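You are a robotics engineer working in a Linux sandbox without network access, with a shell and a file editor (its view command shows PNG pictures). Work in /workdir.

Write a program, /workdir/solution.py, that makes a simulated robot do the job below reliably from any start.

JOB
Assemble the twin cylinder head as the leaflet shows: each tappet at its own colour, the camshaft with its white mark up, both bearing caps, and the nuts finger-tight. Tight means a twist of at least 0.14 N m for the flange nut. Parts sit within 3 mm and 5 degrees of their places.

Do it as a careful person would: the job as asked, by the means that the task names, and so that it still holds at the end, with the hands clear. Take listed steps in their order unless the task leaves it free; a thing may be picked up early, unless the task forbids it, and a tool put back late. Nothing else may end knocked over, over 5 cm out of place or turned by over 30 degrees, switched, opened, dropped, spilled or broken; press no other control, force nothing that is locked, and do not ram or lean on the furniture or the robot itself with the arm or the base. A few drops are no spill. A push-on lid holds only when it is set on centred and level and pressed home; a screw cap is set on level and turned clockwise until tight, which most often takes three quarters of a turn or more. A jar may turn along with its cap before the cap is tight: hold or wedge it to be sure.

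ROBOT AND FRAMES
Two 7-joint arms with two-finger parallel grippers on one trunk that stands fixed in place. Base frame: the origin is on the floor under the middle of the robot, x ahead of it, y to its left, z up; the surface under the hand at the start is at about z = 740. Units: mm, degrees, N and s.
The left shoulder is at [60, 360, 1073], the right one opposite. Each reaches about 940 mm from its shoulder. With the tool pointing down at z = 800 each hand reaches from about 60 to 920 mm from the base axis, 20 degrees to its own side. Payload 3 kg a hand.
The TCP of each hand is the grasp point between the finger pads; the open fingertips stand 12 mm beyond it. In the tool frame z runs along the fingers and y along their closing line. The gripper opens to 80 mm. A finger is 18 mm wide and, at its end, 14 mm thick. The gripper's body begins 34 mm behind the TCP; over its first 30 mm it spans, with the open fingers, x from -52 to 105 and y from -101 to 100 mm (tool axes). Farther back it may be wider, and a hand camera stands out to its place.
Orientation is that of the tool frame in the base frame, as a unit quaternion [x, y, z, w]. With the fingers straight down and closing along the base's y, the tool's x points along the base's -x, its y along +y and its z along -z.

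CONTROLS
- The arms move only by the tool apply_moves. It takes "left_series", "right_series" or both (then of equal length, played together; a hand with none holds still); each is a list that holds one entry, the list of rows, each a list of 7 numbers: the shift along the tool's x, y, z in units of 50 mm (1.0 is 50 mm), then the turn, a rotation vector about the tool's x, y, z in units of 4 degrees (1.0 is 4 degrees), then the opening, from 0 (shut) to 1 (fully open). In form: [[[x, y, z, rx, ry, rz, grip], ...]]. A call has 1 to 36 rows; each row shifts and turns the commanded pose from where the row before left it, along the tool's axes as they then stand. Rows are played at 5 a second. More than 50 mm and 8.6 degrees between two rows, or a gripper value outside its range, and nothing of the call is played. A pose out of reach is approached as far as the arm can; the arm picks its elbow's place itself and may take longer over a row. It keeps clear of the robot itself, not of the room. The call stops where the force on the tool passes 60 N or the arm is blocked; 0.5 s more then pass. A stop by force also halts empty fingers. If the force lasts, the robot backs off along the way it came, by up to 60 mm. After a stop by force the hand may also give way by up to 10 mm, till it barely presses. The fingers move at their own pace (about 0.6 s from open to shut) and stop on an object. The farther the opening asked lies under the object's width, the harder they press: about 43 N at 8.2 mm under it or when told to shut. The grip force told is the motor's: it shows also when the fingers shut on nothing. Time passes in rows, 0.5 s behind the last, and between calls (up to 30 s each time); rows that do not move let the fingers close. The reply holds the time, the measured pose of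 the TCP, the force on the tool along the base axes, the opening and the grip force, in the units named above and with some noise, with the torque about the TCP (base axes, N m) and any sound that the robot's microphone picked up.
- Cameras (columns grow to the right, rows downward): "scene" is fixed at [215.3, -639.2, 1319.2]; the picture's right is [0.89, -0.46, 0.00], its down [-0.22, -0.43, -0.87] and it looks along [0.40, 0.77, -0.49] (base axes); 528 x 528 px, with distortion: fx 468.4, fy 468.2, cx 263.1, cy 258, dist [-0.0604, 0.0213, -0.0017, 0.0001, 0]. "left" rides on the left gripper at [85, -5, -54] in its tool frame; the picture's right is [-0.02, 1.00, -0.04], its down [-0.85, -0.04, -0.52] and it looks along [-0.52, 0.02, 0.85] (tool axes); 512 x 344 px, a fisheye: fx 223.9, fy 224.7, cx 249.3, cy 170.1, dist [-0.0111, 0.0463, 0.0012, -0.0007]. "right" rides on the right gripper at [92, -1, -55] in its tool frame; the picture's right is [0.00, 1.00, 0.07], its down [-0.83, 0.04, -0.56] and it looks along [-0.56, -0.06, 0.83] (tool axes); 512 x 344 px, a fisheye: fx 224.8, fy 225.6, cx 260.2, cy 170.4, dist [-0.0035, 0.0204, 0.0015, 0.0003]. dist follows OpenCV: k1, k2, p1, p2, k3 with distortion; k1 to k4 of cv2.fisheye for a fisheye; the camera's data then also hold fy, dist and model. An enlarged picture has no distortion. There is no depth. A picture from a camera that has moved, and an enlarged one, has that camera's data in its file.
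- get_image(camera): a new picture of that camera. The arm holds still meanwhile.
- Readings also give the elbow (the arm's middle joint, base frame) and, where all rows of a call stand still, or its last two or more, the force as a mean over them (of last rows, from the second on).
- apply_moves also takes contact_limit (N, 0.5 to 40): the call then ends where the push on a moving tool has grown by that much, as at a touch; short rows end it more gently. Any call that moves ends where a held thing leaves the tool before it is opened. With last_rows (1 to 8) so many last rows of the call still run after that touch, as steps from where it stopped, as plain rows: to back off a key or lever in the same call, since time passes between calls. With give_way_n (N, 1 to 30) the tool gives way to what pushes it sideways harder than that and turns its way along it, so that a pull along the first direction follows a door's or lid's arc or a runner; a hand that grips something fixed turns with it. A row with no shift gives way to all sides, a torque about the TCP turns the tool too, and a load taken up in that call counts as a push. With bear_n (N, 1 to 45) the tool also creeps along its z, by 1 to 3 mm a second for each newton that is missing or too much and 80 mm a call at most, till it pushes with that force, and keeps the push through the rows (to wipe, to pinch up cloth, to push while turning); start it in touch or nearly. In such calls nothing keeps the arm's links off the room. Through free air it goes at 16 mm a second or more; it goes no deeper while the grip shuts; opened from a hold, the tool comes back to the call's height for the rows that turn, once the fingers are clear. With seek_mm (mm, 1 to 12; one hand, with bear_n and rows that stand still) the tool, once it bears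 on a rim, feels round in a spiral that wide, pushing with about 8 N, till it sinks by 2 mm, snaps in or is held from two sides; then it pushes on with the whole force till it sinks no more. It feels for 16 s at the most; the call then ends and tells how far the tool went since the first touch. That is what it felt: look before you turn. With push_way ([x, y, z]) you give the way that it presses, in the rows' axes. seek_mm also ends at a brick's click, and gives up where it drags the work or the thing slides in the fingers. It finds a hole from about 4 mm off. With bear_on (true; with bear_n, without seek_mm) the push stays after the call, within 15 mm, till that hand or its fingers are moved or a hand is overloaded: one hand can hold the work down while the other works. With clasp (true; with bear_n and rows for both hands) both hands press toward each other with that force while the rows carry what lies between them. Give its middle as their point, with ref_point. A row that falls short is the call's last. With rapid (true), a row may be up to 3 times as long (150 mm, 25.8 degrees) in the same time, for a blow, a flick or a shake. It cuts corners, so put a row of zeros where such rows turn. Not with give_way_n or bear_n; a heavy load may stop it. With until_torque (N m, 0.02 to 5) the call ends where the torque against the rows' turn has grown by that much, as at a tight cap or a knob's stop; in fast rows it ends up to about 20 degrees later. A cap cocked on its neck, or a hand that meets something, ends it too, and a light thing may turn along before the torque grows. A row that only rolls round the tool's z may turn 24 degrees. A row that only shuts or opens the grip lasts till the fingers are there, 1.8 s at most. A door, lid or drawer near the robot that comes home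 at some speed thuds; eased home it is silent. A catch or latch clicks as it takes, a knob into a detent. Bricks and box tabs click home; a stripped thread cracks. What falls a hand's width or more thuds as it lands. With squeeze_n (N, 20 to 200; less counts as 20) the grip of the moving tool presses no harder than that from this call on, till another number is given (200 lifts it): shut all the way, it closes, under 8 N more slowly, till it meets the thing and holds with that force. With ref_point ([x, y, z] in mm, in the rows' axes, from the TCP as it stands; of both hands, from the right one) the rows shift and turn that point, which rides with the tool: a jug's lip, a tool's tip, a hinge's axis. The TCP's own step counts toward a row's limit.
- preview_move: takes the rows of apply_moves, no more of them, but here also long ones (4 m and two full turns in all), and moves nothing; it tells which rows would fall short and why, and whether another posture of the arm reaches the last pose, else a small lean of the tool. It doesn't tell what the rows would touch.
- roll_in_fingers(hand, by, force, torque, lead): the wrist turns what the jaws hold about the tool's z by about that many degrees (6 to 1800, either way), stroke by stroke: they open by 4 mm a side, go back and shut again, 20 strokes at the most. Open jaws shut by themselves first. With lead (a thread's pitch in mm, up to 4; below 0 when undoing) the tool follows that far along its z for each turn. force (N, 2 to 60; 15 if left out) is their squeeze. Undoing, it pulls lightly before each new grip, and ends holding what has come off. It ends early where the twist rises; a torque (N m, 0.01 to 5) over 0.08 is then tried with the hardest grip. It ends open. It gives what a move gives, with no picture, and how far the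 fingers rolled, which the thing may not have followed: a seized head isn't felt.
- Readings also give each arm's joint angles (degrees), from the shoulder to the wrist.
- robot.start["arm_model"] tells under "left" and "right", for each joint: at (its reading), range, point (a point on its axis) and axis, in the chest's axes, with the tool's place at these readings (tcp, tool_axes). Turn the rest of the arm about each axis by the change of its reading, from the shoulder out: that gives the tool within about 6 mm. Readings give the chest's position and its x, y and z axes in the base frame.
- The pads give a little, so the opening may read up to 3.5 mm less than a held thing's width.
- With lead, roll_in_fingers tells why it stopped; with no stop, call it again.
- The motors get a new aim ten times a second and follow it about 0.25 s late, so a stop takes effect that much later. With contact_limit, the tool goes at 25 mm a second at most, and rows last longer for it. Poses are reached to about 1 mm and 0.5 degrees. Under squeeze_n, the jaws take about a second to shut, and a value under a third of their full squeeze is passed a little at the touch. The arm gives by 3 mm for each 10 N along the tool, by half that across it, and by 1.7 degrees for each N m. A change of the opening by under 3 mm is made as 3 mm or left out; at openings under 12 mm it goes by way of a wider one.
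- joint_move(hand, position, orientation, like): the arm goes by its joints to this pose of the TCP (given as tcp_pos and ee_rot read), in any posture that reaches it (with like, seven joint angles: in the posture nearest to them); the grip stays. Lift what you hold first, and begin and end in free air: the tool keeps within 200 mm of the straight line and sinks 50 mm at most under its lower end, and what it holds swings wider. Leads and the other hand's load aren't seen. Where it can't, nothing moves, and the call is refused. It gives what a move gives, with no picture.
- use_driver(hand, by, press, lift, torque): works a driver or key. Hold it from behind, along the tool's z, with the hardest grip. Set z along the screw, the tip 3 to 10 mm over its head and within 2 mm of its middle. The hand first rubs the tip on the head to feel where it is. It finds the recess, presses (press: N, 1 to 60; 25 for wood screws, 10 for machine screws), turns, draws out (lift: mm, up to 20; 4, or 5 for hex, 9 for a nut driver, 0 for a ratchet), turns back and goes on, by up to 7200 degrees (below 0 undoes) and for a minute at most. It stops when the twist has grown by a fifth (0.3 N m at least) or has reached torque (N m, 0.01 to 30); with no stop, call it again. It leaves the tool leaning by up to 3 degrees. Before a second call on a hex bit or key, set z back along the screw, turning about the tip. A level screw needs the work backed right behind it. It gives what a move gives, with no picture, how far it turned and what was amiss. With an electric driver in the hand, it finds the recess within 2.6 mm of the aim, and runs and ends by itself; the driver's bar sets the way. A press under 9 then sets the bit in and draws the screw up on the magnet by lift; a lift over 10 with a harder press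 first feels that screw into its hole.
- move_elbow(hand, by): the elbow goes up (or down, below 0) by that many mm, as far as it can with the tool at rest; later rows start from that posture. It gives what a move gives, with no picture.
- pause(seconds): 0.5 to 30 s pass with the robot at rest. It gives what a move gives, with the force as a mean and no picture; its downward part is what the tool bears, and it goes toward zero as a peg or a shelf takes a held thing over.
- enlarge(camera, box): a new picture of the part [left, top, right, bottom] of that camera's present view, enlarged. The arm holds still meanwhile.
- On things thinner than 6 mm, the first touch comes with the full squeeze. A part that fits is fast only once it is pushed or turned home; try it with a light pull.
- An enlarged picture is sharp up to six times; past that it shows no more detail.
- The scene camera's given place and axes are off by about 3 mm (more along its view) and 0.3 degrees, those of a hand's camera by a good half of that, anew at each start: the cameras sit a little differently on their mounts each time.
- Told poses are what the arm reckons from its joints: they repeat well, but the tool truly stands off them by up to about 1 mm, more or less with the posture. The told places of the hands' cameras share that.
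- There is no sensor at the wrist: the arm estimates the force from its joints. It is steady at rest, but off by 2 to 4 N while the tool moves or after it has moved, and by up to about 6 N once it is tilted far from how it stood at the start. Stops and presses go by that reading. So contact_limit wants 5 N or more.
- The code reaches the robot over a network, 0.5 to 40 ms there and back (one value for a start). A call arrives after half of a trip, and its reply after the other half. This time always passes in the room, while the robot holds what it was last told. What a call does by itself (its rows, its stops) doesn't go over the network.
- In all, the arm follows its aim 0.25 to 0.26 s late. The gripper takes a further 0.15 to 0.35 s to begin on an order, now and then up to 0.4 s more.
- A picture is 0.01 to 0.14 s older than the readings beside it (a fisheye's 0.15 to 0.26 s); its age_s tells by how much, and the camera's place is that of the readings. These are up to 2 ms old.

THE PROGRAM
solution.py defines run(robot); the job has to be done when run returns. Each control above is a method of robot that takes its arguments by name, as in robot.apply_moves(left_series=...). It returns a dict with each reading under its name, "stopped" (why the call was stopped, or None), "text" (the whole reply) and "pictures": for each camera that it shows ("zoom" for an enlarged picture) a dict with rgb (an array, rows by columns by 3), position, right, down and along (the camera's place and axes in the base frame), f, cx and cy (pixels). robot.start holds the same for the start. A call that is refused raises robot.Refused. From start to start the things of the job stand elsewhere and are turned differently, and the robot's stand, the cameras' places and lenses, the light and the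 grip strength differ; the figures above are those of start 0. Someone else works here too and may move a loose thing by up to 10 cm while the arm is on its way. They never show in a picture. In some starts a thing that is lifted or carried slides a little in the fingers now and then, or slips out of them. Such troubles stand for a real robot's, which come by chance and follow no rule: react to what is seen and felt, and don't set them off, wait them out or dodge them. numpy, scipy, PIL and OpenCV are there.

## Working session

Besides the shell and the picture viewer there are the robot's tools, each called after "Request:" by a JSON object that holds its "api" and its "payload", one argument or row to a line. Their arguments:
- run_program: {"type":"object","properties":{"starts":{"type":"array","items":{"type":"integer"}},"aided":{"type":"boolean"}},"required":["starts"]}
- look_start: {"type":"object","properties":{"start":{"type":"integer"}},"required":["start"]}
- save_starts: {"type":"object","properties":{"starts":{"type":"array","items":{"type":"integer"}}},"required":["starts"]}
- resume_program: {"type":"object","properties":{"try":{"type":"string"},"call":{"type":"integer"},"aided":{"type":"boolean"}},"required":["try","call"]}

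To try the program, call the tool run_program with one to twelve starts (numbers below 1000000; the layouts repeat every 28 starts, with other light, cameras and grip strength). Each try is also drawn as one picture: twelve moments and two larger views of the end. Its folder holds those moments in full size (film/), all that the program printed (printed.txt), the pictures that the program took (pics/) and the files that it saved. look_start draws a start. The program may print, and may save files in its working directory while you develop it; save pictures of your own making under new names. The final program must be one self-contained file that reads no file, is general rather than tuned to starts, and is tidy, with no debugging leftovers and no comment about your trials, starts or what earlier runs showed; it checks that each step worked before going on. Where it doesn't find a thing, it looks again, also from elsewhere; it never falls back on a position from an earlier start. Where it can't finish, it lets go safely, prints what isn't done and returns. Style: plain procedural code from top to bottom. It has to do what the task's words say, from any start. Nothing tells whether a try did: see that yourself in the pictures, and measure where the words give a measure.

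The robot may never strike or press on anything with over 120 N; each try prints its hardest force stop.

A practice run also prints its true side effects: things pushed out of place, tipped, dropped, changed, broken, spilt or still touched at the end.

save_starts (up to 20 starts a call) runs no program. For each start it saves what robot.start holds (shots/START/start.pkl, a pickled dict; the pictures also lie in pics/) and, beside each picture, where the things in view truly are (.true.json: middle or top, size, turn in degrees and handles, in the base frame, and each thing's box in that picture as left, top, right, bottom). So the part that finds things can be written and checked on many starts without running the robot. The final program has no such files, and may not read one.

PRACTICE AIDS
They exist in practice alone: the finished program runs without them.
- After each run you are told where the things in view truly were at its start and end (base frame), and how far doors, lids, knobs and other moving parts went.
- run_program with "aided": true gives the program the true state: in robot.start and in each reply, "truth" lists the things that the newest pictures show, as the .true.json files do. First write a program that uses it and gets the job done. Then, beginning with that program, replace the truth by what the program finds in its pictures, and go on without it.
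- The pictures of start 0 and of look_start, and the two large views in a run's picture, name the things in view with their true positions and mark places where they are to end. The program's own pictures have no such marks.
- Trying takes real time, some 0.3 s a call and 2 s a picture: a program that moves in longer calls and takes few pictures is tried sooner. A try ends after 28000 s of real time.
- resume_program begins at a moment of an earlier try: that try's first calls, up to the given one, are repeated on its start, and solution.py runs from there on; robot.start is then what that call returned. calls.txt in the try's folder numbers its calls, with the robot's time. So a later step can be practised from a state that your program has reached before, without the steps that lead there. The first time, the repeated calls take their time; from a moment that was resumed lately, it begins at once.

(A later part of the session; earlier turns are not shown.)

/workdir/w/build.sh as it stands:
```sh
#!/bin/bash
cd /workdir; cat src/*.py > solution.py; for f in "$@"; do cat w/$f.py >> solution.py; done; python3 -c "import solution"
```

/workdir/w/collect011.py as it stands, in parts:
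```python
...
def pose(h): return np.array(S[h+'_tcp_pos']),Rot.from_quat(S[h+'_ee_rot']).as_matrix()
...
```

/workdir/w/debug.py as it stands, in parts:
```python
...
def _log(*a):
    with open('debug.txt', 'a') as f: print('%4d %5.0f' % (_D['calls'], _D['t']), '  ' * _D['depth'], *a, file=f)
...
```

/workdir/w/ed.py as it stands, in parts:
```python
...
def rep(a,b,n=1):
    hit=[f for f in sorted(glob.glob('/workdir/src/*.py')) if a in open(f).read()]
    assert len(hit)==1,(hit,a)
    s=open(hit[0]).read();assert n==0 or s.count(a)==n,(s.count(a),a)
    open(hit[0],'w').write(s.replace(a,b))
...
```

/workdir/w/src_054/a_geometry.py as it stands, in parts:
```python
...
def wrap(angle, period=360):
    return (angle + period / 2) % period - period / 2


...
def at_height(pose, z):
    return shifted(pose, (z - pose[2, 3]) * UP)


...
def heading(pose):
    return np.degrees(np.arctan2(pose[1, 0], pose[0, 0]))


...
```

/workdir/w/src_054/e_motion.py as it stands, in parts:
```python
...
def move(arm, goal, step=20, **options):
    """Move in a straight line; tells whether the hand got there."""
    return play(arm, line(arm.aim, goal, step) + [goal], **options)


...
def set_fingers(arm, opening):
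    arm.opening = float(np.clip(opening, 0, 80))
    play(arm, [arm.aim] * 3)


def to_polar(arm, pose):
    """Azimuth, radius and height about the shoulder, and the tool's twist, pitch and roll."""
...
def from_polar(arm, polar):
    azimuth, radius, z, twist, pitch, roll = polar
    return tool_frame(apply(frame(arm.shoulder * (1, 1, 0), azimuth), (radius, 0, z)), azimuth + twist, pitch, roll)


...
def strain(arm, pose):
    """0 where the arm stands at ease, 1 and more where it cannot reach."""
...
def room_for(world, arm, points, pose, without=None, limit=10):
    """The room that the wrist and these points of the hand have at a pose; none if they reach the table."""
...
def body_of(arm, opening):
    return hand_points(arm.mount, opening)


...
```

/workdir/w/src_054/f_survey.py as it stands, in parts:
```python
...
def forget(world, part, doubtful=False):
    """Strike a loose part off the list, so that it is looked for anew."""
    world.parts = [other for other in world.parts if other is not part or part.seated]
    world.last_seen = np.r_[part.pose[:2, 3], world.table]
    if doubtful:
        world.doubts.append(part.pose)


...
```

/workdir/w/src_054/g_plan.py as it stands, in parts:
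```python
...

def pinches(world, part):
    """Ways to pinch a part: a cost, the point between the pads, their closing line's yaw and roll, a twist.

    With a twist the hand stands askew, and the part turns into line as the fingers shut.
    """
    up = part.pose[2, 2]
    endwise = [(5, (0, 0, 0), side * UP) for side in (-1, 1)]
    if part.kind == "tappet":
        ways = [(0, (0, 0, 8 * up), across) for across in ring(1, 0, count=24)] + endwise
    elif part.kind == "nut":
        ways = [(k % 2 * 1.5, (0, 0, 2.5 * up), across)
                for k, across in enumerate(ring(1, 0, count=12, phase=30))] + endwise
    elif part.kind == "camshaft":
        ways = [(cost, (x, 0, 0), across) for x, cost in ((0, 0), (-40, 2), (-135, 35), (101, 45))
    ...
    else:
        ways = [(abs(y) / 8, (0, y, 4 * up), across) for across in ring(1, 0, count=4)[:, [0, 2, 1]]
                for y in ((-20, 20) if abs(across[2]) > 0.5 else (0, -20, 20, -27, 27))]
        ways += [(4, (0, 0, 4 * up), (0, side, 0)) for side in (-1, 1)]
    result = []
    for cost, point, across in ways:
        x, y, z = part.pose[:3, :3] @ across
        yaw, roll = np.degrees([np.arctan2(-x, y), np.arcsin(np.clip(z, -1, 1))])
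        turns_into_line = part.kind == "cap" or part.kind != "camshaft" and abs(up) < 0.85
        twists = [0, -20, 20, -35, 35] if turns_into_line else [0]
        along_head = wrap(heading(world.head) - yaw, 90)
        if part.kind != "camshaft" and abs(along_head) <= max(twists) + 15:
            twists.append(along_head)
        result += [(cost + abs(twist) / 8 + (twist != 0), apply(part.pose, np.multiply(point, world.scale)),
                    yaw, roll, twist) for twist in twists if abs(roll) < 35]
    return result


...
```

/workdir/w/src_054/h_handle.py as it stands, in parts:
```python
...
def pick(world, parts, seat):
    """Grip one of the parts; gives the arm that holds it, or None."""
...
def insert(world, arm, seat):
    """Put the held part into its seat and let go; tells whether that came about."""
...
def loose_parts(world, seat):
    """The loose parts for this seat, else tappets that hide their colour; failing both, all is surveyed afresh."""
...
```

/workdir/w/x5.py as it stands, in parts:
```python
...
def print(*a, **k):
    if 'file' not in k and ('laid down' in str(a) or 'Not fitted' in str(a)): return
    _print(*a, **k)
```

```bash
cd /workdir && python3 - <<'EOF'
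import sys
sys.path.insert(0,'w')
from ed import *
rep('''def pinches(world, part):
    """Ways to pinch a part: a cost, the point between the pads, their closing line's yaw and roll, a twist.

    With a twist the hand stands askew, and the part turns into line as the fingers shut.
    """
''','''def twists_for(world, part, point, across, yaw):
    """How far askew the hand may stand to a pinch; the part then turns into line as the fingers shut.

    A cap does not do so from its ends, and no pad may run toward its arch, where it would jam.
    """
    if part.kind == "camshaft" or part.kind == "cap" and abs(across[1]) > 0.5:
        return [0]
    twists = [0, -20, 20, -35, 35] if part.kind == "cap" or abs(part.pose[2, 2]) < 0.85 else [0]
    along_head = wrap(heading(world.head) - yaw, 90)
    if abs(along_head) <= max(twists) + 15:
        twists.append(along_head)
    return [twist for twist in twists if twist * point[1] * abs(across[2]) * part.pose[2, 0] > -1]


def pinches(world, part):
    """Ways to pinch a part: a cost, the point between the pads, their closing line's yaw and roll, a twist."""
''')
rep('''        turns_into_line = part.kind == "cap" or part.kind != "camshaft" and abs(up) < 0.85
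        twists = [0, -20, 20, -35, 35] if turns_into_line else [0]
        along_head = wrap(heading(world.head) - yaw, 90)
        if part.kind != "camshaft" and abs(along_head) <= max(twists) + 15:
            twists.append(along_head)
''','')
rep('''                    yaw, roll, twist) for twist in twists if abs(roll) < 35]''','''                    yaw, roll, twist) for twist in twists_for(world, part, point, across, yaw) if abs(roll) < 35]''')
EOF
sed -n 22,66p src/g_plan.py; for f in x1 x2 x3 x4 x6 x10 quick; do echo "== $f"; cat w/$f.py; done
```

```text
            for kind, colour, place, step in places]


def twists_for(world, part, point, across, yaw):
    """How far askew the hand may stand to a pinch; the part then turns into line as the fingers shut.

    A cap does not do so from its ends, and no pad may run toward its arch, where it would jam.
    """
    if part.kind == "camshaft" or part.kind == "cap" and abs(across[1]) > 0.5:
        return [0]
    twists = [0, -20, 20, -35, 35] if part.kind == "cap" or abs(part.pose[2, 2]) < 0.85 else [0]
    along_head = wrap(heading(world.head) - yaw, 90)
    if abs(along_head) <= max(twists) + 15:
        twists.append(along_head)
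    return [twist for twist in twists if twist * point[1] * abs(across[2]) * part.pose[2, 0] > -1]


def pinches(world, part):
    """Ways to pinch a part: a cost, the point between the pads, their closing line's yaw and roll, a twist."""
    up = part.pose[2, 2]
    endwise = [(5, (0, 0, 0), side * UP) for side in (-1, 1)]
    if part.kind == "tappet":
        ways = [(0, (0, 0, 8 * up), across) for across in ring(1, 0, count=24)] + endwise
    elif part.kind == "nut":
        ways = [(k % 2 * 1.5, (0, 0, 2.5 * up), across)
                for k, across in enumerate(ring(1, 0, count=12, phase=30))] + endwise
    elif part.kind == "camshaft":
        ways = [(cost, (x, 0, 0), across) for x, cost in ((0, 0), (-40, 2), (-135, 35), (101, 45))
                for across in ring(1, 0, count=24)[:, [2, 0, 1]]]
    else:
        ways = [(abs(y) / 8, (0, y, 4 * up), across) for across in ring(1, 0, count=4)[:, [0, 2, 1]]
                for y in ((-20, 20) if abs(across[2]) > 0.5 else (0, -20, 20, -27, 27))]
        ways += [(4, (0, 0, 4 * up), (0, side, 0)) for side in (-1, 1)]
    result = []
    for cost, point, across in ways:
        x, y, z = part.pose[:3, :3] @ across
        yaw, roll = np.degrees([np.arctan2(-x, y), np.arcsin(np.clip(z, -1, 1))])
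        result += [(cost + abs(twist) / 8 + (twist != 0), apply(part.pose, np.multiply(point, world.scale)),
                    yaw, roll, twist) for twist in twists_for(world, part, point, across, yaw) if abs(roll) < 35]
    return result


def span(model, held):
    """How wide a held part is between the pads."""
    points = apply(held, model["edges"][:, :3])
== x1


def run(robot):
    arms = []
    tool = read_tool(robot.start, "right")
    arm = SimpleNamespace(robot=robot, hand="right", aim=tool, tool=tool, opening=30.0, shoulder=np.array([60,-360,1073.]), twist=0)
    print(robot.start.keys())
    poses = line(tool, at_height(tool, 1123), 30) + sweep(arm, at_height(tool, 1123), tool_frame((330,-520,1123)), 45)
    print(len(poses))
    print(robot.preview_move(**rows_through(arm, poses[:36]))['text'])
    r = robot.apply_moves(**rows_through(arm, poses[:36]))
    print(r['text'], r['stopped'], poses[35][:3,3])
== x2


def _run(robot):
    rng = np.random.default_rng(int(robot.start['left_tcp_pos'][0]*10))
    arms = [new_arm(robot, hand) for hand in ("left", "right")]
    world = SimpleNamespace(arms=arms, table=740.0, fixtures=[], parts=[], rest=None, last_seen=None,
                            bare=np.zeros(GRID.shape[:2], bool), failures=[])
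    for arm in arms:
        calibrate_camera(world, arm)
    measure_head(world)
    survey(world)
    seats = list_seats(world); data = []
    def keep(tag, v, t=None):
        data.append(dict({k: x for k, x in v.items() if k not in ('log', 'best', 'screens', 'fingers')}, tag=tag, thing=t, truth=_D['truth'], gap=arm.gap))
    for part in sorted(world.parts, key=lambda p: p.pose[1, 3]):
        if part.kind == 'camshaft': continue
        seat = [s for s in seats if (s.kind, s.colour) == (part.kind, part.colour)][0]
        try: arm = pick(world, [part], seat)
        except RuntimeError: continue
        if not arm: continue
        keep('held', _last[-1], dict(name=part.kind, pose=arm.tool @ arm.held))
        p = to_polar(arm, arm.aim); p[2] += rng.uniform(60, 200); move(arm, at_height(arm.aim, p[2]))
        p[4] = rng.uniform(-5, 25); p[5] = rng.uniform(-20, 20)
        if room_for(world, body_of(arm, 80), from_polar(arm, p)) > 9: move(arm, from_polar(arm, p))
        arm.part = None; set_fingers(arm, arm.gap + 4); set_fingers(arm, 80)
    world.parts = [p for p in world.parts if p.kind == 'camshaft']; T = {}
    for x, y in ((0, -130), (-270, -70), (270, -70), (430, -20), (-430, -20)):
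        st = over_head(world, x, y)
        arm = go_and_see(world, st + EYE_HEIGHT * UP, st)
        keep('wide', picture(world, arm, st, 240))
        for t in _D['truth']:
            if any(k in t['name'] for k in ('nut', 'cap', 'tappet')) and np.linalg.norm(t['centre'] - st) < 240:
                T[t['name'], round(t['centre'][0] / 4), round(t['centre'][1] / 4)] = t
                keep('far', picture(world, arm, t['centre'] + rng.uniform(-10, 10, 3) * (1, 1, 0), 75), t)
    for t in sorted(T.values(), key=lambda t: t['centre'][1]):
        arm = arms[t['centre'][1] < 0]
        for _ in range(10):
            tool = drawn_back(tool_frame(np.array(t['centre']) + 10 * UP, rng.uniform(-70, 70), rng.choice([0, 0, 12, 24, -24])))
            if strain(arm, tool) < .8 and room_for(world, body_of(arm, 80), tool) > 9 and can_follow(world, arm, tool):
                arm.opening = 40.
                travel(world, arm, tool)
                keep('near', picture(world, arm, np.array(t['centre']), {'n': 26, 'c': 55, 't': 35}[t['name'].split()[1][0]]), t)
                break
    _pickle.dump(data, open('data.pkl', 'wb'))
    print([(t['name'].split()[1], t['tilt']) for t in T.values()])
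== x3


_install = install
def install(world, seat):
    rng = _D.setdefault('rng', np.random.default_rng(int(world.head[0, 3] * 100)))
    if rng.random() < dict(tappet=.25, camshaft=.7, cap=1, nut=.6)[seat.kind]:
        arm = pick(world, loose_parts(world, seat), seat)
        if arm:
            part = arm.part; cam = part.kind == 'camshaft'
            p = to_polar(arm, arm.aim); p[2] += rng.uniform(50, 90); move(arm, at_height(arm.aim, p[2]))
            p[4] = rng.uniform(10, 42); p[5] = rng.uniform(-25, 25) * (not cam)
            if room_for(world, body_of(arm, 80), from_polar(arm, p)) > 9: move(arm, from_polar(arm, p))
            arm.part = None; set_fingers(arm, arm.gap + 4); set_fingers(arm, 80); arm.robot.pause(seconds=3); forget(world, part)
            _log('FORCED DROP', part.kind)
    _install(world, seat)
== x4


def _drop_on_head(world, seat, rng):
    arm = None
    while arm is None: arm = pick(world, loose_parts(world, seat), seat)
    part = arm.part
    P = plan_seating(world, arm, part, arm.held, seat)[1]
    if P is None: return set_down(world, arm, seat)
    goal = P @ inverse(arm.held)
    way, _ = route(world, arm, shifted(goal, (ENTRY[seat.kind] + 12) * UP))
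    over = [i for i, p in enumerate(way) if (abs(apply(inverse(world.head), p[:3, 3])[:2]) < (140, 80)).all() and distance(at_height(p, 0), at_height(goal, 0)) > 8]
    k = rng.choice(over); play(arm, way[:k + 1] + [way[k]])
    arm.part = None; set_fingers(arm, arm.gap + 6); arm.robot.pause(seconds=2); forget(world, part); _log('FORCED DROP', part.kind)
    move(arm, shifted(arm.aim, 30 * UP))
_install = install
def install(world, seat):
    rng = _D.setdefault('rng', np.random.default_rng(int(world.head[0, 3] * 100)))
    if rng.random() < dict(tappet=.45, camshaft=0, cap=.3, nut=.2)[seat.kind]: _drop_on_head(world, seat, rng)
    _install(world, seat)
    if seat is world.seats[6]:
        s = world.seats[4]; arm = pick(world, [s.part], s)
        if arm:
            pose = arm.tool @ arm.held; move(arm, pose @ frame(roll=rng.choice([-12, 8])) @ inverse(pose) @ arm.aim, 1, contact_limit=20); let_go(arm); _log('FORCED ROLL')
== x6


def _yaw(arm, p):
    T = [t for t in arm.robot.get_image(camera=arm.hand).get('truth', []) if 'nut' in t['name'] and np.linalg.norm(np.array(t['centre'])[:2] - p[:2]) < 15]
    return T[0]['yaw'] if T else np.nan
_twist_home = twist_home
def twist_home(arm):
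    global play
    p = arm.tool[:3, 3]; a = _yaw(arm, p); G = []; _play = play
    def play(*x, **k): r = _play(*x, **k); G.append(arm.gap); return r
    r = _twist_home(arm); play = _play; d = wrap(a - _yaw(arm, p))
    _log('twist', r, d, G); _D.setdefault('tw', []).append('%.0f%s' % (d, '' if r else '?')); return r
_inspect = inspect
def inspect(world):
    _inspect(world); _D['tw'].append('| again')
    for seat in world.seats[-4:]:
        nut = seat.part; arm = stand_over_nut(world, nut)
        seat.offset = locate_head(world, arm, seat); seat_error(world, arm, nut, seat); arm = stand_over_nut(world, nut)
        stud = at_height(locate_head(world, arm, seat) @ seat.poses[0], nut.pose[2, 3] + 12 - 3 * world.scale); hover = arm.aim
        move_exactly(arm, shifted(hover, (stud - hover)[:3, 3])); twist_home(arm)
        move(arm, at_height(arm.aim, hover[2, 3]), 8)
    print('TWIST', *_D['tw'])
== x10


def _run(robot):
    world = new_world(robot); out = []
    right = world.arms[1]; calibrate_camera(world, right)
    s = robot.start['pictures']['scene']; eye = np.array(s['position']); d = np.array(s['along'])
    c = eye + 560 * d
    T = tool_frame(c, np.degrees(np.arctan2(-d[0], d[1])), 0, np.degrees(np.arcsin(d[2]))) @ frame((-25, 0, 60))
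    right.opening = 20
    travel(world, right, T); move(right, T)
    r = robot.enlarge(camera='scene', box=[int(s['cx'] - 95), int(s['cy'] - 95), int(s['cx'] + 95), int(s['cy'] + 95)])
    _pickle.dump((make_view(r['pictures']['zoom']), right.tool, right.mount, right.gap), open('hand.pkl', 'wb'))
== quick


def tighten(world, arm, nut, seat):
    e = seat_error(world, arm, nut, seat)
    if e is None: forget(world, nut)
    return e is not None
_is_home = is_home
def is_home(e): return _is_home(e) or (e is not None and _tb.extract_stack()[-2].name == 'inspect' and 3 < e[0] < 10)
def retighten(world): pass
```

```bash
cd /workdir && cat > w/x12.py <<'EOF'


_install = install
def install(world, seat):
    if seat.kind in ('tappet', 'nut'): return
    rng = _D.setdefault('rng', np.random.default_rng(int(world.head[0, 3] * 100)))
    if seat.kind == 'cap':
        arm = None
        while arm is None: arm = pick(world, loose_parts(world, seat), seat)
        part = arm.part
        p = to_polar(arm, arm.aim); p[2] += rng.uniform(85, 100); move(arm, at_height(arm.aim, p[2]))
        for _ in range(30):
            p[4] = rng.uniform(0, 15); p[5] = rng.choice([-1, 1]) * rng.uniform(45, 62)
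            if room_for(world, arm, body_of(arm, 80), from_polar(arm, p)) > 9 and strain(arm, from_polar(arm, p)) < .8:
                move(arm, from_polar(arm, p)); break
        arm.part = None; set_fingers(arm, 80); move(arm, from_polar(arm, p * (1, 1, 1, 1, 0, 0))); arm.robot.pause(seconds=2); forget(world, part)
        T = [t for t in arm.robot.get_image(camera=arm.hand).get('truth', []) if 'cap' in t['name']]
        _log('FORCED DROP', part.kind); print('dropped', [t.get('tilt') for t in T])
    _install(world, seat)
EOF
w/build.sh debug quick x12
```

```text
(no output)
```

Request:
{"api": "run_program", "payload": {
  "starts": [369,392,399,412,418,397,396,413,419,405,408,398],
  "aided": true
}}

```text
start 369: the program ran to its end; ended at 273 s after 184 calls; force stops 0; side effects: none; picture: runs/058_start369/film.png
truly, at the start (base frame, mm): red tappet middle [500.0, 197.0, 745.0], turned -166.0 degrees; yellow tappet middle [624.0, 120.0, 745.0], turned -79.0 degrees; green tappet middle [571.0, 198.0, 745.0], turned 159.0 degrees; blue tappet middle [380.0, 214.0, 745.0], turned 101.0 degrees; camshaft middle [399.0, -58.0, 767.0], turned -97.0 degrees; bearing cap middle [574.0, -330.0, 741.0], turned 150.0 degrees; bearing cap middle [495.0, -452.0, 741.0], turned -35.0 degrees; flange nut middle [433.0, -194.0, 739.0], turned 155.0 degrees; flange nut middle [308.0, -325.0, 739.0], turned 114.0 degrees; flange nut middle [330.0, -246.0, 739.0], turned -23.0 degrees; flange nut middle [379.0, -264.0, 739.0], turned 177.0 degrees; leaflet middle [848.0, -157.0, 874.0], turned -83.0 degrees
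truly, at the end (base frame, mm): red tappet middle [500.0, 197.0, 745.0], turned -166.0 degrees; yellow tappet middle [624.0, 120.0, 745.0], turned -79.0 degrees; green tappet middle [571.0, 198.0, 745.0], turned 159.0 degrees; blue tappet middle [380.0, 214.0, 745.0], turned 101.0 degrees; camshaft middle [578.0, -79.0, 857.0], turned -97.0 degrees; bearing cap middle [563.0, -195.0, 867.0], turned -97.0 degrees; bearing cap middle [588.0, 6.0, 867.0], turned 83.0 degrees; flange nut middle [433.0, -194.0, 739.0], turned 155.0 degrees; flange nut middle [308.0, -325.0, 739.0], turned 114.0 degrees; flange nut middle [330.0, -246.0, 739.0], turned -23.0 degrees; flange nut middle [379.0, -264.0, 739.0], turned 177.0 degrees
dropped [0, 0]
dropped [0, 0]
Not fitted: red tappet, yellow tappet, green tappet, blue tappet, nut, nut, nut, nut
TRUE tap4 424.5/0 cam1 2.5/1 cap2 2.1/0 nut4 297.7/0
real 352 cpu 57

start 392: the program ran to its end; ended at 1204 s after 586 calls; force stops 0; side effects: none; picture: runs/058_start392/film.png
truly, at the start (base frame, mm): red tappet middle [542.0, 429.0, 754.0], turned 46.0 degrees; yellow tappet middle [489.0, 508.0, 754.0], turned -53.0 degrees; green tappet middle [624.0, 403.0, 754.0], turned 122.0 degrees; blue tappet middle [566.0, 330.0, 754.0], turned -146.0 degrees; camshaft middle [493.0, 134.0, 775.0], turned -95.0 degrees; bearing cap middle [655.0, -123.0, 750.0], turned -148.0 degrees; bearing cap middle [662.0, -261.0, 750.0], turned 98.0 degrees; flange nut middle [445.0, -126.0, 748.0], turned -157.0 degrees; flange nut middle [449.0, -187.0, 748.0], turned 12.0 degrees; flange nut middle [512.0, -41.0, 748.0], turned 15.0 degrees; flange nut middle [547.0, -198.0, 748.0], turned 101.0 degrees
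truly, at the end (base frame, mm): red tappet middle [542.0, 429.0, 754.0], turned 46.0 degrees; yellow tappet middle [489.0, 508.0, 754.0], turned -53.0 degrees; green tappet middle [624.0, 403.0, 754.0], turned 122.0 degrees; blue tappet middle [566.0, 330.0, 754.0], turned -146.0 degrees; camshaft middle [672.0, 118.0, 864.0], turned -95.0 degrees; bearing cap middle [662.0, 5.0, 874.0], turned 86.0 degrees; bearing cap middle [679.0, 203.0, 874.0], turned -95.0 degrees; flange nut middle [445.0, -126.0, 748.0], turned -157.0 degrees; flange nut middle [449.0, -187.0, 748.0], turned 12.0 degrees; flange nut middle [512.0, -41.0, 748.0], turned 15.0 degrees; flange nut middle [547.0, -198.0, 748.0], turned 101.0 degrees
dropped [180, 0]
dropped [180, 0]
A cap was laid down for a new grip.
A cap was laid down for a new grip.
A cap was laid down for a new grip.
A cap was laid down for a new grip.
A cap was laid down for a new grip.
A cap was laid down for a new grip.
A cap was laid down for a new grip.
A cap was laid down for a new grip.
A cap was laid down for a new grip.
A cap has slipped out of the fingers.
A cap was laid down for a new grip.
A cap was laid down for a new grip.
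A cap was laid down for a new grip.
A cap was laid down for a new grip.
A cap was laid down for a new grip.
A cap was laid down for a new grip.
A cap was laid down for a new grip.
A cap was laid down for a new grip.
A cap was laid down for a new grip.
A cap was laid down for a new grip.
A cap has slipped out of the fingers.
Not fitted: red tappet, yellow tappet, green tappet, blue tappet, nut, nut, nut, nut
TRUE tap4 433.7/0 cam1 1.1/1 cap2 1.8/0 nut4 304.6/0
real 1246 cpu 279 line_up@153 line_up@171 line_up@189 measure_held@206 measure_held@206 pick@208 line_up@216 line_up@236 line_up@257 measure_held@274 measure_held@274 pick@276 line_up@284 line_up@302 line_up@320 line_up@340 travel@342 line_up@356 line_up@374 line_up@392 line_up@410 line_up@429 line_up@447 line_up@465 line_up@483 line_up@501 line_up@520 line_up@538 travel@540

start 399: the program ran to its end; ended at 283 s after 173 calls; force stops 0; side effects: none; picture: runs/058_start399/film.png
truly, at the start (base frame, mm): red tappet middle [747.0, 303.0, 744.0], turned -12.0 degrees; yellow tappet middle [664.0, 363.0, 744.0], turned -150.0 degrees; green tappet middle [587.0, 248.0, 744.0], turned 165.0 degrees; blue tappet middle [520.0, 221.0, 744.0], turned -64.0 degrees; camshaft middle [544.0, 23.0, 766.0], turned -95.0 degrees; bearing cap middle [782.0, -264.0, 740.0], turned 121.0 degrees; bearing cap middle [528.0, -358.0, 740.0], turned 116.0 degrees; flange nut middle [498.0, -235.0, 738.0], turned 77.0 degrees; flange nut middle [609.0, -405.0, 738.0], turned 87.0 degrees; flange nut middle [671.0, -278.0, 738.0], turned 99.0 degrees; flange nut middle [622.0, -340.0, 738.0], turned 107.0 degrees
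truly, at the end (base frame, mm): red tappet middle [747.0, 303.0, 744.0], turned -12.0 degrees; yellow tappet middle [664.0, 363.0, 744.0], turned -150.0 degrees; green tappet middle [587.0, 248.0, 744.0], turned 165.0 degrees; blue tappet middle [520.0, 221.0, 744.0], turned -64.0 degrees; camshaft middle [723.0, 6.0, 858.0], turned -95.0 degrees; bearing cap middle [712.0, -112.0, 868.0], turned 85.0 degrees; bearing cap middle [731.0, 93.0, 868.0], turned -96.0 degrees; flange nut middle [498.0, -235.0, 738.0], turned 77.0 degrees; flange nut middle [609.0, -405.0, 738.0], turned 87.0 degrees; flange nut middle [671.0, -278.0, 738.0], turned 99.0 degrees; flange nut middle [622.0, -340.0, 738.0], turned 107.0 degrees
dropped [0, 0]
dropped [0, 0]
Not fitted: red tappet, yellow tappet, green tappet, blue tappet, nut, nut, nut, nut
TRUE tap4 365.4/0 cam1 1.1/0 cap2 1.2/0 nut4 338.3/0
real 362 cpu 52

start 412: the program ran to its end; ended at 1296 s after 661 calls; force stops 1, the hardest at 61 N; side effects: none; picture: runs/058_start412/film.png
truly, at the start (base frame, mm): red tappet middle [484.0, 466.0, 749.0], turned 44.0 degrees; yellow tappet middle [599.0, 623.0, 749.0], turned 161.0 degrees; green tappet middle [591.0, 486.0, 749.0], turned 67.0 degrees; blue tappet middle [476.0, 397.0, 749.0], turned -35.0 degrees; camshaft middle [544.0, 202.0, 770.0], turned -85.0 degrees; bearing cap middle [682.0, -61.0, 744.0], turned -59.0 degrees; bearing cap middle [881.0, -159.0, 744.0], turned 11.0 degrees; flange nut middle [583.0, -74.0, 742.0], turned 97.0 degrees; flange nut middle [519.0, -152.0, 742.0], turned 134.0 degrees; flange nut middle [568.0, 38.0, 742.0], turned -103.0 degrees; flange nut middle [552.0, -49.0, 742.0], turned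 -176.0 degrees
truly, at the end (base frame, mm): red tappet middle [484.0, 466.0, 749.0], turned 44.0 degrees; yellow tappet middle [599.0, 623.0, 749.0], turned 161.0 degrees; green tappet middle [591.0, 486.0, 749.0], turned 67.0 degrees; blue tappet middle [476.0, 397.0, 749.0], turned -35.0 degrees; camshaft middle [723.0, 218.0, 861.0], turned -85.0 degrees; bearing cap middle [644.0, -161.0, 745.0], turned -80.0 degrees; bearing cap middle [881.0, -159.0, 744.0], turned 11.0 degrees; flange nut middle [583.0, -74.0, 742.0], turned 97.0 degrees; flange nut middle [519.0, -152.0, 742.0], turned 134.0 degrees; flange nut middle [568.0, 38.0, 742.0], turned -103.0 degrees; flange nut middle [552.0, -49.0, 742.0], turned -176.0 degrees
dropped [90, 0]
A cap was laid down for a new grip.
A cap was laid down for a new grip.
A cap was laid down for a new grip.
A cap was laid down for a new grip.
A cap was laid down for a new grip.
A cap was laid down for a new grip.
A cap was laid down for a new grip.
A cap was laid down for a new grip.
A cap was laid down for a new grip.
A cap was laid down for a new grip.
A cap was laid down for a new grip.
A cap was laid down for a new grip.
A cap was laid down for a new grip.
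A cap was laid down for a new grip.
A cap was laid down for a new grip.
A cap was laid down for a new grip.
A cap was laid down for a new grip.
A cap was laid down for a new grip.
A cap was laid down for a new grip.
A cap was laid down for a new grip.
A cap was laid down for a new grip.
A cap was laid down for a new grip.
A cap was laid down for a new grip.
A cap was laid down for a new grip.
A cap was laid down for a new grip.
A cap was laid down for a new grip.
A cap was laid down for a new grip.
A cap was laid down for a new grip.
A cap was laid down for a new grip.
Stopped: a cap does not go into its place
Not fitted: red tappet, yellow tappet, green tappet, blue tappet, cap, cap, nut, nut, nut, nut
TRUE tap4 424.5/0 cam1 1.8/0 cap2 325.4/90 nut4 344.0/0
real 1327 cpu 211 line_up@109 line_up@127 line_up@145 line_up@163 line_up@181 line_up@199 line_up@220 line_up@238 line_up@256 line_up@276 line_up@295 line_up@314 line_up@333 line_up@352 line_up@374 line_up@394 line_up@413 travel@426 pick@426 line_up@436 line_up@455 line_up@475 line_up@494 line_up@513 line_up@532 travel@541 line_up@554 line_up@573 line_up@592 line_up@611 line_up@631 line_up@650

start 418: the program ran to its end; ended at 1357 s after 709 calls; force stops 0; side effects: none; picture: runs/058_start418/film.png
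truly, at the start (base frame, mm): red tappet middle [588.0, 270.0, 756.0], turned -3.0 degrees; yellow tappet middle [713.0, 272.0, 756.0], turned 24.0 degrees; green tappet middle [548.0, 143.0, 756.0], turned -101.0 degrees; blue tappet middle [733.0, 141.0, 756.0], turned 176.0 degrees; camshaft middle [538.0, -51.0, 765.0], turned -68.0 degrees; bearing cap middle [709.0, -277.0, 751.0], turned 64.0 degrees; bearing cap middle [560.0, -330.0, 751.0], turned -139.0 degrees; flange nut middle [590.0, -260.0, 749.0], turned -51.0 degrees; flange nut middle [501.0, -491.0, 749.0], turned 152.0 degrees; flange nut middle [495.0, -274.0, 749.0], turned 132.0 degrees; flange nut middle [588.0, -395.0, 749.0], turned 171.0 degrees
truly, at the end (base frame, mm): red tappet middle [588.0, 270.0, 756.0], turned -3.0 degrees; yellow tappet middle [713.0, 272.0, 756.0], turned 24.0 degrees; green tappet middle [548.0, 143.0, 756.0], turned -101.0 degrees; blue tappet middle [733.0, 141.0, 756.0], turned 176.0 degrees; camshaft middle [704.0, -48.0, 869.0], turned -98.0 degrees; bearing cap middle [480.0, -363.0, 752.0], turned 23.0 degrees; bearing cap middle [715.0, 39.0, 879.0], turned 82.0 degrees; flange nut middle [590.0, -260.0, 749.0], turned -51.0 degrees; flange nut middle [501.0, -491.0, 749.0], turned 152.0 degrees; flange nut middle [495.0, -274.0, 749.0], turned 132.0 degrees; flange nut middle [588.0, -395.0, 749.0], turned 171.0 degrees
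A camshaft was laid down for a new grip.
dropped [0, 0]
dropped [90, 0]
A cap was laid down for a new grip.
A cap was laid down for a new grip.
A cap was laid down for a new grip.
A cap was laid down for a new grip.
A cap was laid down for a new grip.
A cap was laid down for a new grip.
A cap was laid down for a new grip.
A cap was laid down for a new grip.
A cap was laid down for a new grip.
A cap was laid down for a new grip.
A cap was laid down for a new grip.
A cap was laid down for a new grip.
A cap was laid down for a new grip.
A cap was laid down for a new grip.
A cap was laid down for a new grip.
A cap was laid down for a new grip.
A cap was laid down for a new grip.
A cap was laid down for a new grip.
A cap was laid down for a new grip.
A cap was laid down for a new grip.
A cap was laid down for a new grip.
A cap was laid down for a new grip.
A cap was laid down for a new grip.
A cap was laid down for a new grip.
A cap was laid down for a new grip.
A cap was laid down for a new grip.
A cap was laid down for a new grip.
A cap was laid down for a new grip.
A cap was laid down for a new grip.
A cap was laid down for a new grip.
Stopped: a cap does not go into its place
Not fitted: red tappet, yellow tappet, green tappet, blue tappet, cap, nut, nut, nut, nut
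TRUE tap4 323.5/0 cam1 4.1/0 cap2 312.1/90 nut4 392.7/0
real 1356 cpu 221 line_up@71 line_up@171 line_up@189 line_up@207 line_up@225 line_up@243 line_up@261 line_up@279 line_up@298 line_up@316 line_up@334 line_up@352 line_up@370 line_up@389 line_up@407 line_up@426 line_up@444 line_up@462 line_up@480 line_up@498 line_up@517 line_up@535 line_up@554 line_up@572 line_up@590 line_up@608 line_up@626 line_up@644 line_up@662 line_up@680 line_up@699

start 397: the program ran to its end; ended at 1324 s after 700 calls; force stops 0; side effects: none; picture: runs/058_start397/film.png
truly, at the start (base frame, mm): red tappet middle [500.0, 197.0, 745.0], turned -166.0 degrees; yellow tappet middle [624.0, 120.0, 745.0], turned -79.0 degrees; green tappet middle [570.0, 198.0, 745.0], turned 159.0 degrees; blue tappet middle [379.0, 214.0, 745.0], turned 101.0 degrees; camshaft middle [399.0, -58.0, 767.0], turned -97.0 degrees; bearing cap middle [574.0, -330.0, 741.0], turned 150.0 degrees; bearing cap middle [495.0, -452.0, 741.0], turned -35.0 degrees; flange nut middle [433.0, -193.0, 739.0], turned 155.0 degrees; flange nut middle [309.0, -325.0, 739.0], turned 114.0 degrees; flange nut middle [330.0, -246.0, 739.0], turned -23.0 degrees; flange nut middle [379.0, -264.0, 739.0], turned 177.0 degrees; leaflet middle [848.0, -157.0, 874.0], turned -83.0 degrees
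truly, at the end (base frame, mm): red tappet middle [500.0, 197.0, 745.0], turned -166.0 degrees; yellow tappet middle [624.0, 120.0, 745.0], turned -79.0 degrees; green tappet middle [570.0, 198.0, 745.0], turned 159.0 degrees; blue tappet middle [379.0, 214.0, 745.0], turned 101.0 degrees; camshaft middle [578.0, -79.0, 857.0], turned -97.0 degrees; bearing cap middle [416.0, -373.0, 742.0], turned 56.0 degrees; bearing cap middle [589.0, 6.0, 867.0], turned -97.0 degrees; flange nut middle [433.0, -193.0, 739.0], turned 155.0 degrees; flange nut middle [309.0, -325.0, 739.0], turned 114.0 degrees; flange nut middle [330.0, -246.0, 739.0], turned -23.0 degrees; flange nut middle [379.0, -264.0, 739.0], turned 177.0 degrees
dropped [0, 0]
dropped [180, 0]
A cap was laid down for a new grip.
A cap was laid down for a new grip.
A cap was laid down for a new grip.
A cap was laid down for a new grip.
A cap was laid down for a new grip.
A cap was laid down for a new grip.
A cap was laid down for a new grip.
A cap was laid down for a new grip.
A cap was laid down for a new grip.
A cap was laid down for a new grip.
A cap was laid down for a new grip.
A cap was laid down for a new grip.
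A cap was laid down for a new grip.
A cap was laid down for a new grip.
A cap was laid down for a new grip.
A cap was laid down for a new grip.
A cap was laid down for a new grip.
A cap was laid down for a new grip.
A cap was laid down for a new grip.
A cap was laid down for a new grip.
A cap was laid down for a new grip.
A cap was laid down for a new grip.
A cap was laid down for a new grip.
A cap was laid down for a new grip.
A cap was laid down for a new grip.
A cap was laid down for a new grip.
A cap was laid down for a new grip.
A cap was laid down for a new grip.
A cap was laid down for a new grip.
A cap was laid down for a new grip.
Stopped: a cap does not go into its place
Not fitted: red tappet, yellow tappet, green tappet, blue tappet, cap, nut, nut, nut, nut
TRUE tap4 423.6/0 cam1 1.8/1 cap2 262.5/90 nut4 298.4/0
real 1353 cpu 234 line_up@147 line_up@165 line_up@183 line_up@201 line_up@219 line_up@238 line_up@257 line_up@276 line_up@295 line_up@314 line_up@332 line_up@356 line_up@374 line_up@392 line_up@412 line_up@430 line_up@448 line_up@466 line_up@484 line_up@503 line_up@521 line_up@539 line_up@557 line_up@575 line_up@593 line_up@611 line_up@629 line_up@648 line_up@666 line_up@689

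start 396: the program ran to its end; ended at 2545 s after 1309 calls; force stops 2, the hardest at 72 N; side effects: none; picture: runs/058_start396/film.png
truly, at the start (base frame, mm): red tappet middle [446.0, 315.0, 748.0], turned -48.0 degrees; yellow tappet middle [399.0, 47.0, 748.0], turned 115.0 degrees; green tappet middle [511.0, 170.0, 748.0], turned -72.0 degrees; blue tappet middle [440.0, 173.0, 748.0], turned 15.0 degrees; camshaft middle [338.0, -19.0, 769.0], turned -95.0 degrees; bearing cap middle [648.0, -156.0, 744.0], turned -168.0 degrees; bearing cap middle [578.0, -307.0, 744.0], turned 167.0 degrees; flange nut middle [413.0, -253.0, 742.0], turned 57.0 degrees; flange nut middle [430.0, -299.0, 742.0], turned 140.0 degrees; flange nut middle [331.0, -304.0, 742.0], turned 34.0 degrees; flange nut middle [482.0, -327.0, 742.0], turned 178.0 degrees; leaflet middle [808.0, -228.0, 869.0], turned -102.0 degrees; cam lube tub middle [848.0, -540.0, 786.0], turned -80.0 degrees
truly, at the end (base frame, mm): red tappet middle [446.0, 315.0, 748.0], turned -48.0 degrees; yellow tappet middle [399.0, 47.0, 748.0], turned 115.0 degrees; green tappet middle [511.0, 170.0, 748.0], turned -72.0 degrees; blue tappet middle [440.0, 173.0, 748.0], turned 15.0 degrees; camshaft middle [518.0, -33.0, 856.0], turned -95.0 degrees; bearing cap middle [525.0, 49.0, 865.0], turned -95.0 degrees; bearing cap middle [199.0, 74.0, 55.0], turned 0.0 degrees; flange nut middle [413.0, -253.0, 742.0], turned 57.0 degrees; flange nut middle [430.0, -299.0, 742.0], turned 140.0 degrees; flange nut middle [331.0, -304.0, 742.0], turned 34.0 degrees; flange nut middle [482.0, -327.0, 742.0], turned 178.0 degrees
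dropped [0, 180]
dropped [0, 90]
A cap was laid down for a new grip.
A cap was laid down for a new grip.
A cap was laid down for a new grip.
A cap was laid down for a new grip.
A cap was laid down for a new grip.
A cap was laid down for a new grip.
A cap was laid down for a new grip.
A cap was laid down for a new grip.
A cap was laid down for a new grip.
A cap was laid down for a new grip.
A cap was laid down for a new grip.
A cap was laid down for a new grip.
A cap was laid down for a new grip.
A cap was laid down for a new grip.
A cap was laid down for a new grip.
A cap was laid down for a new grip.
A cap was laid down for a new grip.
A cap does not show where it was seen before.
A cap has slipped out of the fingers.
A cap does not show where it was seen before.
A cap does not show where it was seen before.
Stopped: a cap is nowhere to be seen or cannot be gripped where it lies
Not fitted: red tappet, yellow tappet, green tappet, blue tappet, cap, nut, nut, nut, nut
TRUE tap4 320.5/0 cam1 1.2/0 cap2 872.7/0 nut4 260.5/0
real 3712 cpu 1046 line_up@152 line_up@175 line_up@197 line_up@215 line_up@235 line_up@253 line_up@271 line_up@289 line_up@309 line_up@327 line_up@346 line_up@365 line_up@383 line_up@402 travel@411 line_up@423 line_up@441 travel@450 line_up@463 look_again@477 pick@477 travel@482 travel@493 measure_held@493 line_up@493 look_again@527 pick@527 look_again@575 pick@575 travel@751 travel@752 travel@756 travel@757 travel@761 travel@762 travel@766 travel@767 travel@771 travel@772 travel@776 travel@777 pick@827 travel@850 travel@851 pick@860 travel@1043 travel@1044 travel@1046 travel@1047 travel@1051 travel@1052 travel@1056 travel@1057 travel@1184 travel@1185 travel@1189 travel@1190 travel@1194 travel@1195

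start 413: the program ran to its end; ended at 351 s after 212 calls; force stops 0; side effects: none; picture: runs/058_start413/film.png
truly, at the start (base frame, mm): red tappet middle [565.0, 402.0, 749.0], turned 52.0 degrees; yellow tappet middle [452.0, 227.0, 749.0], turned -46.0 degrees; green tappet middle [573.0, 346.0, 749.0], turned -97.0 degrees; blue tappet middle [583.0, 229.0, 749.0], turned -154.0 degrees; camshaft middle [495.0, 67.0, 769.0], turned -90.0 degrees; bearing cap middle [629.0, -187.0, 745.0], turned 98.0 degrees; bearing cap middle [698.0, -332.0, 745.0], turned 102.0 degrees; flange nut middle [552.0, -123.0, 743.0], turned 178.0 degrees; flange nut middle [462.0, -175.0, 743.0], turned 159.0 degrees; flange nut middle [486.0, -125.0, 743.0], turned 58.0 degrees; flange nut middle [519.0, -293.0, 743.0], turned -41.0 degrees
truly, at the end (base frame, mm): red tappet middle [565.0, 402.0, 749.0], turned 52.0 degrees; yellow tappet middle [452.0, 227.0, 749.0], turned -46.0 degrees; green tappet middle [573.0, 346.0, 749.0], turned -97.0 degrees; blue tappet middle [583.0, 229.0, 749.0], turned -154.0 degrees; camshaft middle [675.0, 69.0, 856.0], turned -90.0 degrees; bearing cap middle [675.0, -43.0, 866.0], turned -90.0 degrees; bearing cap middle [674.0, 150.0, 866.0], turned -91.0 degrees; flange nut middle [552.0, -123.0, 743.0], turned 178.0 degrees; flange nut middle [462.0, -175.0, 743.0], turned 159.0 degrees; flange nut middle [486.0, -125.0, 743.0], turned 58.0 degrees; flange nut middle [519.0, -293.0, 743.0], turned -41.0 degrees
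dropped [90, 0]
dropped [90, 0]
A cap was laid down for a new grip.
A cap does not show where it was seen before.
Not fitted: red tappet, yellow tappet, green tappet, blue tappet, nut, nut, nut, nut
TRUE tap4 339.2/0 cam1 2.2/1 cap2 1.0/0 nut4 312.4/0
real 458 cpu 71 line_up@157 look_again@169 pick@169

start 419: the program ran to its end; ended at 398 s after 243 calls; force stops 0; side effects: none; picture: runs/058_start419/film.png
truly, at the start (base frame, mm): red tappet middle [499.0, 181.0, 746.0], turned 19.0 degrees; yellow tappet middle [601.0, 215.0, 746.0], turned -84.0 degrees; green tappet middle [695.0, 279.0, 746.0], turned 83.0 degrees; blue tappet middle [497.0, 252.0, 746.0], turned -96.0 degrees; camshaft middle [462.0, -5.0, 765.0], turned -101.0 degrees; bearing cap middle [678.0, -289.0, 743.0], turned 56.0 degrees; bearing cap middle [703.0, -390.0, 743.0], turned -35.0 degrees; flange nut middle [476.0, -282.0, 741.0], turned -55.0 degrees; flange nut middle [461.0, -203.0, 741.0], turned 150.0 degrees; flange nut middle [408.0, -194.0, 741.0], turned -107.0 degrees; flange nut middle [416.0, -277.0, 741.0], turned -31.0 degrees
truly, at the end (base frame, mm): red tappet middle [499.0, 181.0, 746.0], turned 19.0 degrees; yellow tappet middle [601.0, 215.0, 746.0], turned -84.0 degrees; green tappet middle [695.0, 279.0, 746.0], turned 83.0 degrees; blue tappet middle [497.0, 252.0, 746.0], turned -96.0 degrees; camshaft middle [638.0, -39.0, 846.0], turned -101.0 degrees; bearing cap middle [618.0, -141.0, 855.0], turned -102.0 degrees; bearing cap middle [653.0, 35.0, 855.0], turned -101.0 degrees; flange nut middle [476.0, -282.0, 741.0], turned -55.0 degrees; flange nut middle [461.0, -203.0, 741.0], turned 150.0 degrees; flange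 nut middle [408.0, -194.0, 741.0], turned -107.0 degrees; flange nut middle [416.0, -277.0, 741.0], turned -31.0 degrees
dropped [90, 0]
dropped []
A cap was laid down for a new grip.
A cap has slipped out of the fingers.
A cap was laid down for a new grip.
A cap was laid down for a new grip.
Not fitted: red tappet, yellow tappet, green tappet, blue tappet, nut, nut, nut, nut
TRUE tap4 389.6/0 cam1 1.3/1 cap2 1.6/0 nut4 259.0/0
real 439 cpu 65 line_up@147 travel@167 measure_held@167 line_up@167 line_up@179 line_up@197

start 405: the program ran to its end; ended at 315 s after 190 calls; force stops 0; side effects: none; picture: runs/058_start405/film.png
truly, at the start (base frame, mm): red tappet middle [667.0, 327.0, 759.0], turned -40.0 degrees; yellow tappet middle [573.0, 332.0, 759.0], turned -65.0 degrees; green tappet middle [540.0, 519.0, 759.0], turned -96.0 degrees; blue tappet middle [484.0, 287.0, 759.0], turned 35.0 degrees; camshaft middle [514.0, 92.0, 778.0], turned -89.0 degrees; bearing cap middle [877.0, -140.0, 755.0], turned 91.0 degrees; bearing cap middle [767.0, -288.0, 755.0], turned 178.0 degrees; flange nut middle [473.0, -80.0, 754.0], turned 179.0 degrees; flange nut middle [461.0, -117.0, 754.0], turned -114.0 degrees; flange nut middle [593.0, -116.0, 754.0], turned 10.0 degrees; flange nut middle [633.0, -364.0, 754.0], turned -118.0 degrees
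truly, at the end (base frame, mm): red tappet middle [667.0, 327.0, 759.0], turned -40.0 degrees; yellow tappet middle [573.0, 332.0, 759.0], turned -65.0 degrees; green tappet middle [540.0, 519.0, 759.0], turned -96.0 degrees; blue tappet middle [484.0, 287.0, 759.0], turned 35.0 degrees; camshaft middle [693.0, 94.0, 857.0], turned -89.0 degrees; bearing cap middle [693.0, 169.0, 865.0], turned 91.0 degrees; bearing cap middle [694.0, -7.0, 865.0], turned -90.0 degrees; flange nut middle [473.0, -80.0, 754.0], turned 179.0 degrees; flange nut middle [461.0, -117.0, 754.0], turned -114.0 degrees; flange nut middle [593.0, -116.0, 754.0], turned 10.0 degrees; flange nut middle [633.0, -364.0, 754.0], turned -118.0 degrees
dropped [0, 180]
dropped [0, 0]
A cap does not show where it was seen before.
Not fitted: red tappet, yellow tappet, green tappet, blue tappet, nut, nut, nut, nut
TRUE tap4 488.7/0 cam1 1.9/0 cap2 2.0/0 nut4 378.6/0
real 385 cpu 57 look_again@143 pick@143

start 408: the program ran to its end; ended at 355 s after 212 calls; force stops 0; side effects: none; picture: runs/058_start408/film.png
truly, at the start (base frame, mm): red tappet middle [775.0, 194.0, 750.0], turned -134.0 degrees; yellow tappet middle [658.0, 39.0, 750.0], turned -130.0 degrees; green tappet middle [663.0, 213.0, 750.0], turned 37.0 degrees; blue tappet middle [764.0, 126.0, 750.0], turned -142.0 degrees; camshaft middle [583.0, -26.0, 769.0], turned -104.0 degrees; bearing cap middle [727.0, -265.0, 746.0], turned -37.0 degrees; bearing cap middle [804.0, -363.0, 746.0], turned 148.0 degrees; flange nut middle [502.0, -111.0, 744.0], turned -3.0 degrees; flange nut middle [630.0, -377.0, 744.0], turned 85.0 degrees; flange nut middle [693.0, -235.0, 744.0], turned -150.0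 degrees; flange nut middle [523.0, -210.0, 744.0], turned -110.0 degrees
truly, at the end (base frame, mm): red tappet middle [775.0, 194.0, 750.0], turned -134.0 degrees; yellow tappet middle [658.0, 39.0, 750.0], turned -130.0 degrees; green tappet middle [663.0, 213.0, 750.0], turned 37.0 degrees; blue tappet middle [764.0, 126.0, 750.0], turned -142.0 degrees; camshaft middle [758.0, -71.0, 849.0], turned -104.0 degrees; bearing cap middle [732.0, -171.0, 858.0], turned 75.0 degrees; bearing cap middle [777.0, 2.0, 858.0], turned 75.0 degrees; flange nut middle [502.0, -111.0, 744.0], turned -3.0 degrees; flange nut middle [630.0, -377.0, 744.0], turned 85.0 degrees; flange nut middle [693.0, -235.0, 744.0], turned -150.0 degrees; flange nut middle [523.0, -210.0, 744.0], turned -110.0 degrees
dropped [180, 0]
A cap does not show where it was seen before.
dropped []
A cap was laid down for a new grip.
Not fitted: red tappet, yellow tappet, green tappet, blue tappet, nut, nut, nut, nut
TRUE tap4 336.9/0 cam1 2.2/1 cap2 2.6/0 nut4 259.0/0
real 405 cpu 65 look_again@127 pick@127 line_up@158

start 398: the program ran to its end; ended at 261 s after 188 calls; force stops 0; side effects: none; picture: runs/058_start398/film.png
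truly, at the start (base frame, mm): red tappet middle [780.0, -272.0, 752.0], turned 90.0 degrees; yellow tappet middle [569.0, -9.0, 752.0], turned 68.0 degrees; green tappet middle [791.0, -195.0, 752.0], turned 70.0 degrees; blue tappet middle [644.0, -62.0, 752.0], turned -143.0 degrees; camshaft middle [469.0, -277.0, 772.0], turned -121.0 degrees; bearing cap middle [398.0, -475.0, 748.0], turned -78.0 degrees; bearing cap middle [469.0, -644.0, 748.0], turned -102.0 degrees; flange nut middle [297.0, -478.0, 746.0], turned -70.0 degrees; flange nut middle [291.0, -588.0, 746.0], turned -98.0 degrees; flange nut middle [544.0, -589.0, 746.0], turned 43.0 degrees; flange nut middle [469.0, -605.0, 746.0], turned -55.0 degrees
truly, at the end (base frame, mm): red tappet middle [780.0, -272.0, 752.0], turned 90.0 degrees; yellow tappet middle [569.0, -9.0, 752.0], turned 68.0 degrees; green tappet middle [791.0, -195.0, 752.0], turned 70.0 degrees; blue tappet middle [644.0, -62.0, 752.0], turned -143.0 degrees; camshaft middle [624.0, -369.0, 857.0], turned -121.0 degrees; bearing cap middle [567.0, -464.0, 867.0], turned -120.0 degrees; bearing cap middle [666.0, -300.0, 867.0], turned -120.0 degrees; flange nut middle [297.0, -478.0, 746.0], turned -70.0 degrees; flange nut middle [291.0, -588.0, 746.0], turned -98.0 degrees; flange nut middle [544.0, -589.0, 746.0], turned 43.0 degrees; flange nut middle [469.0, -605.0, 746.0], turned -55.0 degrees
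dropped [90, 0]
dropped [90, 0]
Not fitted: red tappet, yellow tappet, green tappet, blue tappet, nut, nut, nut, nut
TRUE tap4 385.1/0 cam1 2.0/0 cap2 2.0/0 nut4 318.0/0
real 384 cpu 57
```

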